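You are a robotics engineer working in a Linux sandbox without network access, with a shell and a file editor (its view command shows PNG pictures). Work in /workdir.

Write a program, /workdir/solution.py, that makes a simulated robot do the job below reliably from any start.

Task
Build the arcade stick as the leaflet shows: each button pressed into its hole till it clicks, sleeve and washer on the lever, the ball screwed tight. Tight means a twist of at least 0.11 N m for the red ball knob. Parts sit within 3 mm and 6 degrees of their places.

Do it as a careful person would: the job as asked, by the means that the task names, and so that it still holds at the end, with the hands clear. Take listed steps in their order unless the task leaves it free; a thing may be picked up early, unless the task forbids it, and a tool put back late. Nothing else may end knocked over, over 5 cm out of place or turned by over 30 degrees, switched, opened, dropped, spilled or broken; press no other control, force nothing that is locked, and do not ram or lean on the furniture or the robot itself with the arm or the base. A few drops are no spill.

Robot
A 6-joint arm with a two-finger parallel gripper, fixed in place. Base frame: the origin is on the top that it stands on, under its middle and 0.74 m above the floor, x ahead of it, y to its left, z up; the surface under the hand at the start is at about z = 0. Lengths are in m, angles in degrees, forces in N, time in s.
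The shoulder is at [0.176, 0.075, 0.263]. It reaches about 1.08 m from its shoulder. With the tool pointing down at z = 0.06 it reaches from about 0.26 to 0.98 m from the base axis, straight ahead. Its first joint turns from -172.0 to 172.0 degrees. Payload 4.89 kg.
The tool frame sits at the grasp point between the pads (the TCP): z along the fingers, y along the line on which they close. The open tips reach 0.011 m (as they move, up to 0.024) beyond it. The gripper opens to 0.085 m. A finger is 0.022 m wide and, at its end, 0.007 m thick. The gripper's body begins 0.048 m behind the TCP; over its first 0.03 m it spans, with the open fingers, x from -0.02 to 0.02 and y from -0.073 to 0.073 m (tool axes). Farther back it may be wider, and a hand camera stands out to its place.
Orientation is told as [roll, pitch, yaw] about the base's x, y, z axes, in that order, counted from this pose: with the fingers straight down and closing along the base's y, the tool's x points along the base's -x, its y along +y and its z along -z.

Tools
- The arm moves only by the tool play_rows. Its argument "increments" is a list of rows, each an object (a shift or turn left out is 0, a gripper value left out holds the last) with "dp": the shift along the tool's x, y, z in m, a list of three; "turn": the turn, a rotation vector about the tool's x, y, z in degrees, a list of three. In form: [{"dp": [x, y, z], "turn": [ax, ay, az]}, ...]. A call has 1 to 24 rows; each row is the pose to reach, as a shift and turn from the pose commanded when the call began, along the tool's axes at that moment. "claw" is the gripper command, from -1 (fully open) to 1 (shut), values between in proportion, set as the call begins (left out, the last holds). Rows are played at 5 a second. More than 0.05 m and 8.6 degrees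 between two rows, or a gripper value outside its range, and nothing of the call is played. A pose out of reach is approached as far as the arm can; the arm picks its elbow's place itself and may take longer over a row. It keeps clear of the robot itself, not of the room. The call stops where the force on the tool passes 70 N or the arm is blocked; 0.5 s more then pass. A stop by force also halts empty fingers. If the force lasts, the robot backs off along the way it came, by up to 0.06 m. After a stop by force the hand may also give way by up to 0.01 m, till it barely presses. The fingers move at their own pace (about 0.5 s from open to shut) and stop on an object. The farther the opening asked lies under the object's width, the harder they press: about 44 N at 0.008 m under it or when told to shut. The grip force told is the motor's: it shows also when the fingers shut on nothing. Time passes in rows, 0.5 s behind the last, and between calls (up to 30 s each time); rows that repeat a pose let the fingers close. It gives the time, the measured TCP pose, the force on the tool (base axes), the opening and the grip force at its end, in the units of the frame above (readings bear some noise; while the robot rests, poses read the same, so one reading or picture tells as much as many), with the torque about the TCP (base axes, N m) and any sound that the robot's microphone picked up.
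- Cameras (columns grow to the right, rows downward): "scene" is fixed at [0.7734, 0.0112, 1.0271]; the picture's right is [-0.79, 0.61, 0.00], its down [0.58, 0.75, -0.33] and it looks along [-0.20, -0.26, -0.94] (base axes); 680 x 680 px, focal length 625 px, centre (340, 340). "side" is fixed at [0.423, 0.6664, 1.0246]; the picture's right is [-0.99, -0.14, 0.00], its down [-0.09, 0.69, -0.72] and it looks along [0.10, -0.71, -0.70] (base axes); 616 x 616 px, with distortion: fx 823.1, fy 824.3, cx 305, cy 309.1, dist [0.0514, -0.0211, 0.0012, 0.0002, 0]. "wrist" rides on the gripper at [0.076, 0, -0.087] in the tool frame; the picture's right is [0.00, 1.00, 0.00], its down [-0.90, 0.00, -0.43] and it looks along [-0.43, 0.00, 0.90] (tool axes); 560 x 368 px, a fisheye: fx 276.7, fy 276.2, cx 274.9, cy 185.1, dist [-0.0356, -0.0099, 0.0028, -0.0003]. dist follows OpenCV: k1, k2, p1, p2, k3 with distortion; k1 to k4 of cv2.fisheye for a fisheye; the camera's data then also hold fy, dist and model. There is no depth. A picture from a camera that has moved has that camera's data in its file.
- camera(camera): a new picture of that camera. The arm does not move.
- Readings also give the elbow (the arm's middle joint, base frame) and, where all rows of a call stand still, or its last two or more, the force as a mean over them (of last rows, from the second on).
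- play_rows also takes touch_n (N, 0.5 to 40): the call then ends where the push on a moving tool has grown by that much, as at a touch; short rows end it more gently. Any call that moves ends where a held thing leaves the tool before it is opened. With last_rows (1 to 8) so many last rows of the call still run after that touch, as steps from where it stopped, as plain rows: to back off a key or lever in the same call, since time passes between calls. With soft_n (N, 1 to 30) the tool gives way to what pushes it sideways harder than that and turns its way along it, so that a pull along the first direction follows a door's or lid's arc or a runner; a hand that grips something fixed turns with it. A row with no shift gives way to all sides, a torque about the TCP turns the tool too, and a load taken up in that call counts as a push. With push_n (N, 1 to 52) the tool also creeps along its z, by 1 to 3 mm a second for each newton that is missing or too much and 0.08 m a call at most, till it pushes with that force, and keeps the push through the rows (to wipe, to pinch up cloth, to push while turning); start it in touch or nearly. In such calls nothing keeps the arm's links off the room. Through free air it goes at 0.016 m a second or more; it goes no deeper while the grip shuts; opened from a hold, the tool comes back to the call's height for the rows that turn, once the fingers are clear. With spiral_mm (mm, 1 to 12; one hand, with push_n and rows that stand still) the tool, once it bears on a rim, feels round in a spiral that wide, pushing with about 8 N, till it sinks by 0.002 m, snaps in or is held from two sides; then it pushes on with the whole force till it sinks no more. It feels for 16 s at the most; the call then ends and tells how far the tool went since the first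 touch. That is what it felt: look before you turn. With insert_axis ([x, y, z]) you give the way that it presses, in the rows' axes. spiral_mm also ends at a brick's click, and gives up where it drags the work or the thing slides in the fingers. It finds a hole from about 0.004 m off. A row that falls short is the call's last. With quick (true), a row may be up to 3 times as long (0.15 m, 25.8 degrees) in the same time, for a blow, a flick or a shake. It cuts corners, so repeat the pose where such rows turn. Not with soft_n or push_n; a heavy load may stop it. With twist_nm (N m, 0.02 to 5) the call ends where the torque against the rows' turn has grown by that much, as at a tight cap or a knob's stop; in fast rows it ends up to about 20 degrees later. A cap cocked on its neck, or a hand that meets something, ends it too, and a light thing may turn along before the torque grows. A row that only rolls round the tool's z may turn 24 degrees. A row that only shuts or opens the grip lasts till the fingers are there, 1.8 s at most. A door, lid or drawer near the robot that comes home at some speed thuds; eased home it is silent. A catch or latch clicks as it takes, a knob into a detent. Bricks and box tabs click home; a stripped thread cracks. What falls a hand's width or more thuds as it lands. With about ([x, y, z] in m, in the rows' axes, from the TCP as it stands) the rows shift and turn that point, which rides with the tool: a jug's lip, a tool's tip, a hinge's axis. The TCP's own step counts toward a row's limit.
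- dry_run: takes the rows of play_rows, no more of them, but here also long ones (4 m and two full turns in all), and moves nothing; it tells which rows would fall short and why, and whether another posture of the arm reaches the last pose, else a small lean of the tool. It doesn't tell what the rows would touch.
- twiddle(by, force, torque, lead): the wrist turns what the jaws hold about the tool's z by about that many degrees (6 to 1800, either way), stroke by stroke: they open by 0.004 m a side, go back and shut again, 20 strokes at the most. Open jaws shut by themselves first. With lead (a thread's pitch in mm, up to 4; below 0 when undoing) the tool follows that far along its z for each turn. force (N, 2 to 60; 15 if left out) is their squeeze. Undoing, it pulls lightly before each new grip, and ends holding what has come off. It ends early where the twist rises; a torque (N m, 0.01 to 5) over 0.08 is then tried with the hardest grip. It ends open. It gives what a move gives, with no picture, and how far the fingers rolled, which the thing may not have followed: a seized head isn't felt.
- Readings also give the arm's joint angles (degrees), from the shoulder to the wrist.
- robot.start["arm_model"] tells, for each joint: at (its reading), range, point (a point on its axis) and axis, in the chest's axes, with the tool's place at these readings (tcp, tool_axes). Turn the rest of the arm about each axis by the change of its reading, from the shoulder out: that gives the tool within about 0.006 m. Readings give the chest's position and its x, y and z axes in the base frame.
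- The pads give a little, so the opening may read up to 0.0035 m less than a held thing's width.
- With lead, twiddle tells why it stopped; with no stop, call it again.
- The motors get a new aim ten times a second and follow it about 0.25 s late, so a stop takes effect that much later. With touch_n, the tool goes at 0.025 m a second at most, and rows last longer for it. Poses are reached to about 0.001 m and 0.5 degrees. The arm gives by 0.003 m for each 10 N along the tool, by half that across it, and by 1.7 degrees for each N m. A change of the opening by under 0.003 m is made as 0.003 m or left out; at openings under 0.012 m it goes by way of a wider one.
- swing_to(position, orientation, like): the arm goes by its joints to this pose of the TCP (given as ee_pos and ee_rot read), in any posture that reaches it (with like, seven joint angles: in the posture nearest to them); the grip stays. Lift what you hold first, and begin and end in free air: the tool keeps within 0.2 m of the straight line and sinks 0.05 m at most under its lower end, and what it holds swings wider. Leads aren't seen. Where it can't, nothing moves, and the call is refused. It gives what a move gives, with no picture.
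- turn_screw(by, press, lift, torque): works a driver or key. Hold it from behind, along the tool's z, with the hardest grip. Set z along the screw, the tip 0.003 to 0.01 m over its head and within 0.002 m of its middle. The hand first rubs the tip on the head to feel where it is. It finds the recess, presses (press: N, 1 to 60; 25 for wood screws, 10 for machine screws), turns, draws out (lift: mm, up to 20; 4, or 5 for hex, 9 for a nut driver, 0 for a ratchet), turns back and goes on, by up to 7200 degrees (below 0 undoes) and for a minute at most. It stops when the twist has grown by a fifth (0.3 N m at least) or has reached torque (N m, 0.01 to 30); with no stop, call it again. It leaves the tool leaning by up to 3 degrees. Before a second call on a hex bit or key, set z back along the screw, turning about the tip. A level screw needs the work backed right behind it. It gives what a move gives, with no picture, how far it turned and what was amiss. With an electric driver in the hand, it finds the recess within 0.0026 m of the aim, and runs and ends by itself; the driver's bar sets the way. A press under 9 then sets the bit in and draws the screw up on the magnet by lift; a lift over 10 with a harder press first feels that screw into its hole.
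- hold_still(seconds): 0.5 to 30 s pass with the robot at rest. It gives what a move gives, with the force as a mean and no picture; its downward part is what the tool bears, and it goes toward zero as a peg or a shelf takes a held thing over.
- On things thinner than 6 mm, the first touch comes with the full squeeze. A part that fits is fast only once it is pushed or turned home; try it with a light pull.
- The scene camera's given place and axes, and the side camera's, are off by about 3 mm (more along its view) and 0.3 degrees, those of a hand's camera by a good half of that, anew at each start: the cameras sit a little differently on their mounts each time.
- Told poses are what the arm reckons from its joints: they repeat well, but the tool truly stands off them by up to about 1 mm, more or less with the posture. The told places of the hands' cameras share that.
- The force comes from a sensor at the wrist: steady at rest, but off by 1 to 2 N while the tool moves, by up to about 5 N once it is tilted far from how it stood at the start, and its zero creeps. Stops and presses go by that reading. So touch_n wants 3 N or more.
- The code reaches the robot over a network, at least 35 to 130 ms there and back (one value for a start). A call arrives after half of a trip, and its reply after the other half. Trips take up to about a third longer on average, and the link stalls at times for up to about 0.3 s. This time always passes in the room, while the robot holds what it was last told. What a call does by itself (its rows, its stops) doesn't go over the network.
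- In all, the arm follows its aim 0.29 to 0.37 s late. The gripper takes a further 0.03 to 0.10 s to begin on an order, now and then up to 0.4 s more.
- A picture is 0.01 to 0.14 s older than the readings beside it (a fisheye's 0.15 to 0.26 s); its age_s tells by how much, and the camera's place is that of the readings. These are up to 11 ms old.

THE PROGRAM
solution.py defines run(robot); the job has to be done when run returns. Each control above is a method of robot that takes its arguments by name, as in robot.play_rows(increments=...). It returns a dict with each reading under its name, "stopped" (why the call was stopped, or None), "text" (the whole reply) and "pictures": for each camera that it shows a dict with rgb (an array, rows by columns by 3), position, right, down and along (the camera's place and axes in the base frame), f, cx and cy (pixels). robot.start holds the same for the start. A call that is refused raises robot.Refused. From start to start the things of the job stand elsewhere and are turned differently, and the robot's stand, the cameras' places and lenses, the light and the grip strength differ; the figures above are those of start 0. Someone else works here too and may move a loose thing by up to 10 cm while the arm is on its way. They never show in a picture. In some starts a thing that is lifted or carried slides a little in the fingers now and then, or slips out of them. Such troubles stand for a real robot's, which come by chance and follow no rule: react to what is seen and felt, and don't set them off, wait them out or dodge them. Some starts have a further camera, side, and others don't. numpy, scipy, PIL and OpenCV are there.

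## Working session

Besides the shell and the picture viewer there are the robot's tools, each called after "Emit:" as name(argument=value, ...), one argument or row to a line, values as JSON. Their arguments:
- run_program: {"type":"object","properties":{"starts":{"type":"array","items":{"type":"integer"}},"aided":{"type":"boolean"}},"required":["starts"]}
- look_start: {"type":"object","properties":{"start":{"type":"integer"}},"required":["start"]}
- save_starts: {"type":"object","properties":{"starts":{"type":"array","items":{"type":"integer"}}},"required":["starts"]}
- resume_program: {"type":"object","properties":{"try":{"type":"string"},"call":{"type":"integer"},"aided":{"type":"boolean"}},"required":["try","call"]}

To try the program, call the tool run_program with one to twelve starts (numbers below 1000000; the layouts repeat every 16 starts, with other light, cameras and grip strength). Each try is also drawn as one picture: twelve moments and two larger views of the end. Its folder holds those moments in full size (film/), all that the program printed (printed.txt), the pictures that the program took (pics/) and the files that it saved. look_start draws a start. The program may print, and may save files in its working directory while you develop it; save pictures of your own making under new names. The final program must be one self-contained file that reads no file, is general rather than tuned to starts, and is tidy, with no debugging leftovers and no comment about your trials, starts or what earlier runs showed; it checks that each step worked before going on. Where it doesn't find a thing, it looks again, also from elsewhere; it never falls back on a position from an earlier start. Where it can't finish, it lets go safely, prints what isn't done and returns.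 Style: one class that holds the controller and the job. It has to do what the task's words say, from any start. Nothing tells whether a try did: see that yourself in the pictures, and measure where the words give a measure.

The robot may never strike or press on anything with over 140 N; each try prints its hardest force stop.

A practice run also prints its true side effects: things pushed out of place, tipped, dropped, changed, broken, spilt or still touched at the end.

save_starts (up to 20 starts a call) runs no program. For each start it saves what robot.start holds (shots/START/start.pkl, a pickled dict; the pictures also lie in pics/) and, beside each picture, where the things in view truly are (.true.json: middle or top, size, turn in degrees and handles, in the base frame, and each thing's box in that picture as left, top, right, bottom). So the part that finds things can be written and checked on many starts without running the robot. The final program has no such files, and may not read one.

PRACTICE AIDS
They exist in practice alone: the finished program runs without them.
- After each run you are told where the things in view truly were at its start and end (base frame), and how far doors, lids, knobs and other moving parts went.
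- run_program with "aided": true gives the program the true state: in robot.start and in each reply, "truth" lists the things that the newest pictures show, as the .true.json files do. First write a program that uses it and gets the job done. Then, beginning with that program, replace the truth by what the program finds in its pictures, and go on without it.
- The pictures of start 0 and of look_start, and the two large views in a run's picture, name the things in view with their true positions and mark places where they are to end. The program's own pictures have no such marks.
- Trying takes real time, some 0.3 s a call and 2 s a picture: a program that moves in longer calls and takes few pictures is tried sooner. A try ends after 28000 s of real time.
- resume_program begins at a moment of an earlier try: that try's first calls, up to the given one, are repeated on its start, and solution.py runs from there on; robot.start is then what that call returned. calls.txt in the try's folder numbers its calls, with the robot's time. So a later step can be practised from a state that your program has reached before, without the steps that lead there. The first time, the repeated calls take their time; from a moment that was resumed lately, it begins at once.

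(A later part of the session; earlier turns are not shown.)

Emit:
run_program(
  starts=[560008,560009,560010,560011,560012,560013,560014,560015],
  aided=false,
)

```text
start 560008: the program ran to its end; ended at 1076 s after 644 calls; force stops 0; side effects: none; picture: runs/031_start560008/film.png
truly, at the start (base frame, m): lever sleeve middle [0.633, -0.359, 0.021], turned 92.0 degrees; dust washer middle [0.8, -0.29, 0.018], turned -180.0 degrees; red arcade button middle [0.234, -0.109, 0.016], turned -40.0 degrees; blue arcade button middle [0.87, -0.215, 0.025], turned 0.0 degrees; yellow arcade button middle [0.92, -0.008, 0.016], turned 121.0 degrees; green arcade button middle [0.363, -0.364, 0.025], turned -30.0 degrees; yellow arcade button middle [0.462, -0.391, 0.025], turned 103.0 degrees; green arcade button middle [0.762, -0.042, 0.016], turned -99.0 degrees; red arcade button middle [0.8, -0.215, 0.025], turned 0.0 degrees; blue arcade button middle [0.426, 0.02, 0.016], turned 132.0 degrees; small white arcade button middle [0.414, -0.348, 0.025], turned -4.0 degrees; small orange arcade button middle [0.875, -0.428, 0.013], turned -38.0 degrees; red ball knob middle [0.19, -0.328, 0.017], turned 118.0 degrees; arcade stick case middle [0.6, -0.205, 0.053], turned 180.0 degrees; arcade work board middle [0.6, -0.255, 0.011], turned 180.0 degrees; arcade stick leaflet middle [0.602, -0.535, 0.133], turned -179.0 degrees
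truly, at the end (base frame, m): lever sleeve middle [0.689, -0.2, 0.076], turned 106.0 degrees; dust washer middle [0.688, -0.2, 0.065], turned -180.0 degrees; red arcade button middle [0.534, -0.189, 0.058], turned 33.0 degrees; blue arcade button middle [0.569, -0.23, 0.058], turned -12.0 degrees; yellow arcade button middle [0.529, -0.23, 0.058], turned 30.0 degrees; green arcade button middle [0.574, -0.189, 0.058], turned 43.0 degrees; yellow arcade button middle [0.614, -0.174, 0.058], turned -168.0 degrees; green arcade button middle [0.489, -0.224, 0.058], turned -114.0 degrees; red arcade button middle [0.609, -0.215, 0.058], turned -11.0 degrees; blue arcade button middle [0.494, -0.183, 0.058], turned 60.0 degrees; small white arcade button middle [0.551, -0.276, 0.058], turned 14.0 degrees; small orange arcade button middle [0.511, -0.276, 0.058], turned -135.0 degrees; red ball knob middle [0.689, -0.2, 0.104], turned 132.0 degrees; arcade stick case middle [0.601, -0.205, 0.053], turned -180.0 degrees; arcade work board middle [0.601, -0.255, 0.011], turned 180.0 degrees; arcade stick leaflet middle [0.602, -0.535, 0.133], turned -179.0 degrees
Step 1 (white): the fingers did not get it.
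The arcade stick is built.

start 560009: the program ran to its end; ended at 962 s after 538 calls; force stops 0; side effects: none; picture: runs/031_start560009/film.png
truly, at the start (base frame, m): lever sleeve middle [0.441, -0.259, 0.021], turned 150.0 degrees; dust washer middle [0.34, -0.25, 0.018], turned -90.0 degrees; red arcade button middle [0.103, -0.671, 0.016], turned 116.0 degrees; blue arcade button middle [0.427, -0.177, 0.025], turned -105.0 degrees; yellow arcade button middle [0.002, -0.232, 0.016], turned 31.0 degrees; green arcade button middle [0.423, -0.689, 0.025], turned 147.0 degrees; yellow arcade button middle [0.386, -0.57, 0.025], turned 1.0 degrees; green arcade button middle [0.246, -0.132, 0.025], turned -9.0 degrees; red arcade button middle [0.405, -0.331, 0.025], turned -120.0 degrees; blue arcade button middle [0.183, -0.808, 0.016], turned 62.0 degrees; small white arcade button middle [0.446, -0.49, 0.025], turned 34.0 degrees; small orange arcade button middle [0.287, -0.196, 0.025], turned -26.0 degrees; red ball knob middle [0.331, -0.877, 0.016], turned -1.0 degrees; arcade stick case middle [0.255, -0.45, 0.053], turned -90.0 degrees; arcade work board middle [0.305, -0.45, 0.011], turned -90.0 degrees
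truly, at the end (base frame, m): lever sleeve middle [0.25, -0.362, 0.076], turned 118.0 degrees; dust washer middle [0.25, -0.363, 0.065], turned -104.0 degrees; red arcade button middle [0.238, -0.518, 0.058], turned -136.0 degrees; blue arcade button middle [0.279, -0.483, 0.058], turned -150.0 degrees; yellow arcade button middle [0.224, -0.438, 0.058], turned 101.0 degrees; green arcade button middle [0.273, -0.563, 0.058], turned 132.0 degrees; yellow arcade button middle [0.279, -0.523, 0.058], turned 76.0 degrees; green arcade button middle [0.238, -0.478, 0.058], turned -128.0 degrees; red arcade button middle [0.265, -0.443, 0.058], turned -136.0 degrees; blue arcade button middle [0.232, -0.558, 0.058], turned 64.0 degrees; small white arcade button middle [0.325, -0.501, 0.058], turned 19.0 degrees; small orange arcade button middle [0.325, -0.541, 0.058], turned -26.0 degrees; red ball knob middle [0.25, -0.363, 0.104], turned 119.0 degrees; arcade stick case middle [0.255, -0.451, 0.053], turned -90.0 degrees; arcade work board middle [0.305, -0.451, 0.011], turned -90.0 degrees; arcade stick leaflet middle [0.585, -0.464, 0.133], turned -89.0 degrees
The arcade stick is built.

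start 560010: the program ran to its end; ended at 884 s after 525 calls; force stops 0; side effects: none; picture: runs/031_start560010/film.png
truly, at the start (base frame, m): lever sleeve middle [0.706, -0.364, 0.021], turned -125.0 degrees; dust washer middle [0.8, -0.29, 0.018], turned -180.0 degrees; red arcade button middle [0.237, -0.168, 0.016], turned -4.0 degrees; blue arcade button middle [0.844, -0.347, 0.025], turned -100.0 degrees; yellow arcade button middle [0.812, 0.026, 0.016], turned -81.0 degrees; green arcade button middle [0.37, -0.337, 0.025], turned -177.0 degrees; yellow arcade button middle [0.497, -0.337, 0.025], turned 63.0 degrees; green arcade button middle [0.909, -0.138, 0.025], turned 174.0 degrees; red arcade button middle [0.8, -0.215, 0.025], turned 0.0 degrees; blue arcade button middle [0.334, -0.183, 0.025], turned -86.0 degrees; small white arcade button middle [0.637, -0.404, 0.025], turned 51.0 degrees; small orange arcade button middle [0.915, -0.377, 0.025], turned -15.0 degrees; red ball knob middle [0.375, -0.258, 0.025], turned -80.0 degrees; arcade stick case middle [0.6, -0.205, 0.053], turned 180.0 degrees; arcade stick leaflet middle [0.667, -0.536, 0.133], turned 180.0 degrees; arcade work board middle [0.6, -0.255, 0.011], turned 180.0 degrees
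truly, at the end (base frame, m): lever sleeve middle [0.689, -0.2, 0.076], turned -113.0 degrees; dust washer middle [0.688, -0.199, 0.065], turned 180.0 degrees; red arcade button middle [0.533, -0.188, 0.058], turned 90.0 degrees; blue arcade button middle [0.493, -0.182, 0.058], turned 169.0 degrees; yellow arcade button middle [0.613, -0.174, 0.058], turned -170.0 degrees; green arcade button middle [0.488, -0.223, 0.058], turned -162.0 degrees; yellow arcade button middle [0.528, -0.229, 0.058], turned 138.0 degrees; green arcade button middle [0.573, -0.188, 0.058], turned 126.0 degrees; red arcade button middle [0.608, -0.215, 0.058], turned -16.0 degrees; blue arcade button middle [0.568, -0.229, 0.058], turned -26.0 degrees; small white arcade button middle [0.551, -0.275, 0.058], turned 54.0 degrees; small orange arcade button middle [0.511, -0.275, 0.058], turned -135.0 degrees; red ball knob middle [0.688, -0.2, 0.104], turned 131.0 degrees; arcade stick case middle [0.6, -0.205, 0.053], turned -180.0 degrees; arcade work board middle [0.6, -0.255, 0.011], turned -180.0 degrees; arcade stick leaflet middle [0.667, -0.536, 0.133], turned 180.0 degrees
The arcade stick is built.

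start 560011: the program ran to its end; ended at 1051 s after 644 calls; force stops 0; side effects: none; picture: runs/031_start560011/film.png
truly, at the start (base frame, m): lever sleeve middle [0.458, -0.541, 0.021], turned 51.0 degrees; dust washer middle [0.573, -0.558, 0.018], turned 135.0 degrees; red arcade button middle [0.471, -0.103, 0.016], turned -19.0 degrees; blue arcade button middle [0.635, -0.575, 0.025], turned 107.0 degrees; yellow arcade button middle [0.748, -0.419, 0.016], turned 136.0 degrees; green arcade button middle [0.272, -0.144, 0.025], turned -100.0 degrees; yellow arcade button middle [0.279, -0.296, 0.025], turned -116.0 degrees; green arcade button middle [0.802, -0.48, 0.016], turned 12.0 degrees; red arcade button middle [0.626, -0.505, 0.025], turned -45.0 degrees; blue arcade button middle [0.408, -0.041, 0.016], turned -40.0 degrees; small white arcade button middle [0.303, -0.355, 0.025], turned -20.0 degrees; small orange arcade button middle [0.607, -0.663, 0.025], turned -105.0 degrees; red ball knob middle [0.189, -0.279, 0.025], turned -138.0 degrees; arcade stick leaflet middle [0.26, -0.586, 0.133], turned 135.0 degrees; arcade work board middle [0.456, -0.392, 0.011], turned 135.0 degrees; arcade stick case middle [0.492, -0.357, 0.053], turned 135.0 degrees
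truly, at the end (base frame, m): lever sleeve middle [0.558, -0.416, 0.076], turned 64.0 degrees; dust washer middle [0.558, -0.415, 0.065], turned 135.0 degrees; red arcade button middle [0.456, -0.298, 0.058], turned -62.0 degrees; blue arcade button middle [0.452, -0.352, 0.058], turned 13.0 degrees; yellow arcade button middle [0.523, -0.345, 0.058], turned -142.0 degrees; green arcade button middle [0.485, -0.326, 0.058], turned -117.0 degrees; yellow arcade button middle [0.424, -0.323, 0.058], turned -87.0 degrees; green arcade button middle [0.4, -0.291, 0.058], turned 37.0 degrees; red arcade button middle [0.491, -0.37, 0.058], turned -48.0 degrees; blue arcade button middle [0.432, -0.265, 0.058], turned -51.0 degrees; small white arcade button middle [0.407, -0.372, 0.058], turned -1.0 degrees; small orange arcade button middle [0.379, -0.343, 0.058], turned 163.0 degrees; red ball knob middle [0.558, -0.416, 0.104], turned -48.0 degrees; arcade stick case middle [0.492, -0.357, 0.053], turned 135.0 degrees; arcade work board middle [0.456, -0.393, 0.011], turned 135.0 degrees; arcade stick leaflet middle [0.26, -0.586, 0.133], turned 135.0 degrees
The arcade stick is built.

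start 560012: the program ran to its end; ended at 901 s after 541 calls; force stops 0; side effects: none; picture: runs/031_start560012/film.png
truly, at the start (base frame, m): lever sleeve middle [0.501, -0.397, 0.021], turned -112.0 degrees; dust washer middle [0.75, -0.29, 0.018], turned -180.0 degrees; red arcade button middle [0.264, -0.069, 0.016], turned -164.0 degrees; blue arcade button middle [0.806, -0.409, 0.025], turned 142.0 degrees; yellow arcade button middle [0.75, -0.145, 0.025], turned 0.0 degrees; green arcade button middle [0.286, -0.342, 0.025], turned -25.0 degrees; yellow arcade button middle [0.376, -0.361, 0.025], turned -9.0 degrees; green arcade button middle [0.749, -0.063, 0.016], turned -160.0 degrees; red arcade button middle [0.712, -0.389, 0.025], turned 147.0 degrees; blue arcade button middle [0.338, -0.13, 0.025], turned -70.0 degrees; small white arcade button middle [0.508, -0.354, 0.025], turned 148.0 degrees; small orange arcade button middle [0.825, -0.256, 0.025], turned -90.0 degrees; red ball knob middle [0.267, -0.279, 0.025], turned -120.0 degrees; arcade stick leaflet middle [0.55, -0.535, 0.133], turned 180.0 degrees; arcade work board middle [0.55, -0.255, 0.011], turned 180.0 degrees; arcade stick case middle [0.55, -0.205, 0.053], turned 180.0 degrees
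truly, at the end (base frame, m): lever sleeve middle [0.638, -0.2, 0.076], turned -82.0 degrees; dust washer middle [0.638, -0.2, 0.065], turned -180.0 degrees; red arcade button middle [0.483, -0.188, 0.058], turned -15.0 degrees; blue arcade button middle [0.443, -0.182, 0.058], turned 51.0 degrees; yellow arcade button middle [0.478, -0.229, 0.058], turned -13.0 degrees; green arcade button middle [0.523, -0.188, 0.058], turned -9.0 degrees; yellow arcade button middle [0.563, -0.174, 0.058], turned -37.0 degrees; green arcade button middle [0.438, -0.224, 0.058], turned 110.0 degrees; red arcade button middle [0.558, -0.215, 0.058], turned 150.0 degrees; blue arcade button middle [0.518, -0.229, 0.058], turned -35.0 degrees; small white arcade button middle [0.5, -0.275, 0.058], turned 150.0 degrees; small orange arcade button middle [0.46, -0.275, 0.058], turned 170.0 degrees; red ball knob middle [0.638, -0.2, 0.104], turned 1.0 degrees; arcade stick case middle [0.55, -0.205, 0.053], turned -180.0 degrees; arcade work board middle [0.55, -0.255, 0.011], turned 180.0 degrees; arcade stick leaflet middle [0.55, -0.535, 0.133], turned 180.0 degrees
The arcade stick is built.

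start 560013: the program ran to its end; ended at 970 s after 584 calls; force stops 0; side effects: none; picture: runs/031_start560013/film.png
truly, at the start (base frame, m): lever sleeve middle [0.662, -0.303, 0.021], turned -141.0 degrees; dust washer middle [0.8, -0.19, 0.018], turned 180.0 degrees; red arcade button middle [0.282, -0.039, 0.025], turned 87.0 degrees; blue arcade button middle [0.884, -0.131, 0.025], turned 17.0 degrees; yellow arcade button middle [0.837, 0.035, 0.016], turned -11.0 degrees; green arcade button middle [0.366, -0.236, 0.025], turned 121.0 degrees; yellow arcade button middle [0.522, -0.303, 0.025], turned 19.0 degrees; green arcade button middle [0.939, 0.008, 0.016], turned -68.0 degrees; red arcade button middle [0.8, -0.115, 0.025], turned 0.0 degrees; blue arcade button middle [0.404, 0.081, 0.016], turned -10.0 degrees; small white arcade button middle [0.4, -0.185, 0.025], turned 0.0 degrees; small orange arcade button middle [0.836, -0.268, 0.025], turned 87.0 degrees; red ball knob middle [0.305, -0.21, 0.025], turned 178.0 degrees; arcade stick case middle [0.6, -0.105, 0.053], turned 180.0 degrees; arcade work board middle [0.6, -0.155, 0.011], turned 180.0 degrees; arcade stick leaflet middle [0.6, -0.435, 0.133], turned 180.0 degrees
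truly, at the end (base frame, m): lever sleeve middle [0.688, -0.1, 0.076], turned -127.0 degrees; dust washer middle [0.689, -0.1, 0.065], turned -180.0 degrees; red arcade button middle [0.534, -0.088, 0.058], turned 30.0 degrees; blue arcade button middle [0.569, -0.129, 0.058], turned 20.0 degrees; yellow arcade button middle [0.529, -0.129, 0.058], turned -144.0 degrees; green arcade button middle [0.489, -0.123, 0.058], turned 121.0 degrees; yellow arcade button middle [0.614, -0.074, 0.058], turned -11.0 degrees; green arcade button middle [0.574, -0.088, 0.058], turned 64.0 degrees; red arcade button middle [0.609, -0.115, 0.058], turned 2.0 degrees; blue arcade button middle [0.494, -0.082, 0.058], turned -69.0 degrees; small white arcade button middle [0.551, -0.175, 0.058], turned 15.0 degrees; small orange arcade button middle [0.511, -0.175, 0.058], turned -46.0 degrees; red ball knob middle [0.689, -0.1, 0.104], turned -122.0 degrees; arcade stick case middle [0.601, -0.105, 0.053], turned -180.0 degrees; arcade work board middle [0.601, -0.155, 0.011], turned 180.0 degrees; arcade stick leaflet middle [0.6, -0.435, 0.133], turned 180.0 degrees
The arcade stick is built.

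start 560014: the program ran to its end; ended at 1017 s after 601 calls; force stops 0; side effects: none; picture: runs/031_start560014/film.png
truly, at the start (base frame, m): lever sleeve middle [0.545, -0.357, 0.021], turned -59.0 degrees; dust washer middle [0.8, -0.29, 0.018], turned 180.0 degrees; red arcade button middle [0.256, -0.138, 0.016], turned -124.0 degrees; blue arcade button middle [0.943, -0.244, 0.016], turned 82.0 degrees; yellow arcade button middle [0.806, -0.119, 0.025], turned 79.0 degrees; green arcade button middle [0.364, -0.375, 0.025], turned 70.0 degrees; yellow arcade button middle [0.44, -0.381, 0.025], turned 54.0 degrees; green arcade button middle [0.767, -0.066, 0.016], turned 81.0 degrees; red arcade button middle [0.781, -0.351, 0.025], turned -114.0 degrees; blue arcade button middle [0.401, -0.135, 0.025], turned -129.0 degrees; small white arcade button middle [0.615, -0.35, 0.025], turned 162.0 degrees; small orange arcade button middle [0.903, -0.373, 0.025], turned 111.0 degrees; red ball knob middle [0.282, -0.338, 0.025], turned -73.0 degrees
truly, at the end (base frame, m): lever sleeve middle [0.688, -0.2, 0.076], turned -47.0 degrees; dust washer middle [0.688, -0.2, 0.065], turned 180.0 degrees; red arcade button middle [0.533, -0.188, 0.058], turned -63.0 degrees; blue arcade button middle [0.493, -0.182, 0.058], turned 144.0 degrees; yellow arcade button middle [0.613, -0.174, 0.058], turned 118.0 degrees; green arcade button middle [0.573, -0.188, 0.058], turned 150.0 degrees; yellow arcade button middle [0.528, -0.229, 0.058], turned 124.0 degrees; green arcade button middle [0.488, -0.223, 0.058], turned -11.0 degrees; red arcade button middle [0.608, -0.215, 0.058], turned -115.0 degrees; blue arcade button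 middle [0.568, -0.229, 0.058], turned -99.0 degrees; small white arcade button middle [0.55, -0.275, 0.058], turned 160.0 degrees; small orange arcade button middle [0.51, -0.275, 0.058], turned 97.0 degrees; red ball knob middle [0.688, -0.2, 0.104], turned -88.0 degrees; arcade stick case middle [0.6, -0.205, 0.053], turned -180.0 degrees; arcade work board middle [0.6, -0.255, 0.011], turned -180.0 degrees; arcade stick leaflet middle [0.609, -0.538, 0.133], turned -179.0 degrees
Step 5 (yellow): it has moved.
Step 9 (red): stopped in row 18: the held thing left the tool; the commanded pose is now the measured one.
The arcade stick is built.

start 560015: the program ran to its end; ended at 996 s after 565 calls; force stops 0; side effects: none; picture: runs/031_start560015/film.png
truly, at the start (base frame, m): lever sleeve middle [0.578, -0.245, 0.021], turned -122.0 degrees; dust washer middle [0.8, -0.19, 0.018], turned 180.0 degrees; red arcade button middle [0.421, 0.066, 0.016], turned -20.0 degrees; blue arcade button middle [0.866, -0.161, 0.025], turned -153.0 degrees; yellow arcade button middle [0.8, 0.021, 0.016], turned -174.0 degrees; green arcade button middle [0.294, -0.144, 0.025], turned -115.0 degrees; yellow arcade button middle [0.386, -0.197, 0.025], turned 95.0 degrees; green arcade button middle [0.864, 0.049, 0.016], turned 67.0 degrees; red arcade button middle [0.693, -0.299, 0.025], turned 36.0 degrees; blue arcade button middle [0.351, 0.055, 0.016], turned -113.0 degrees; small white arcade button middle [0.629, -0.297, 0.025], turned -63.0 degrees; small orange arcade button middle [0.948, -0.124, 0.013], turned 87.0 degrees; red ball knob middle [0.306, -0.235, 0.025], turned -91.0 degrees; arcade stick leaflet middle [0.6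, -0.435, 0.133], turned 180.0 degrees; arcade work board middle [0.6, -0.155, 0.011], turned 180.0 degrees; arcade stick case middle [0.6, -0.105, 0.053], turned 180.0 degrees
truly, at the end (base frame, m): lever sleeve middle [0.689, -0.1, 0.076], turned -108.0 degrees; dust washer middle [0.689, -0.101, 0.065], turned 180.0 degrees; red arcade button middle [0.534, -0.088, 0.058], turned -91.0 degrees; blue arcade button middle [0.569, -0.129, 0.058], turned -122.0 degrees; yellow arcade button middle [0.614, -0.074, 0.058], turned -134.0 degrees; green arcade button middle [0.489, -0.123, 0.058], turned 140.0 degrees; yellow arcade button middle [0.529, -0.129, 0.058], turned 66.0 degrees; green arcade button middle [0.574, -0.088, 0.058], turned -36.0 degrees; red arcade button middle [0.609, -0.115, 0.058], turned 52.0 degrees; blue arcade button middle [0.494, -0.082, 0.058], turned -37.0 degrees; small white arcade button middle [0.551, -0.175, 0.058], turned -64.0 degrees; small orange arcade button middle [0.511, -0.175, 0.058], turned -76.0 degrees; red ball knob middle [0.689, -0.1, 0.104], turned -106.0 degrees; arcade stick case middle [0.601, -0.105, 0.053], turned -180.0 degrees; arcade work board middle [0.601, -0.155, 0.011], turned 180.0 degrees; arcade stick leaflet middle [0.6, -0.435, 0.133], turned 180.0 degrees
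Step 1 (white): it has moved.
The arcade stick is built.
```

```bash
cd /workdir && cmp solution.py tmp/final_030.py && echo same && python3 -m py_compile solution.py && wc -l solution.py && grep -nE "open\(|truth|pickle|imwrite|\.save\(" solution.py | head
```

```text
same
1541 solution.py
```

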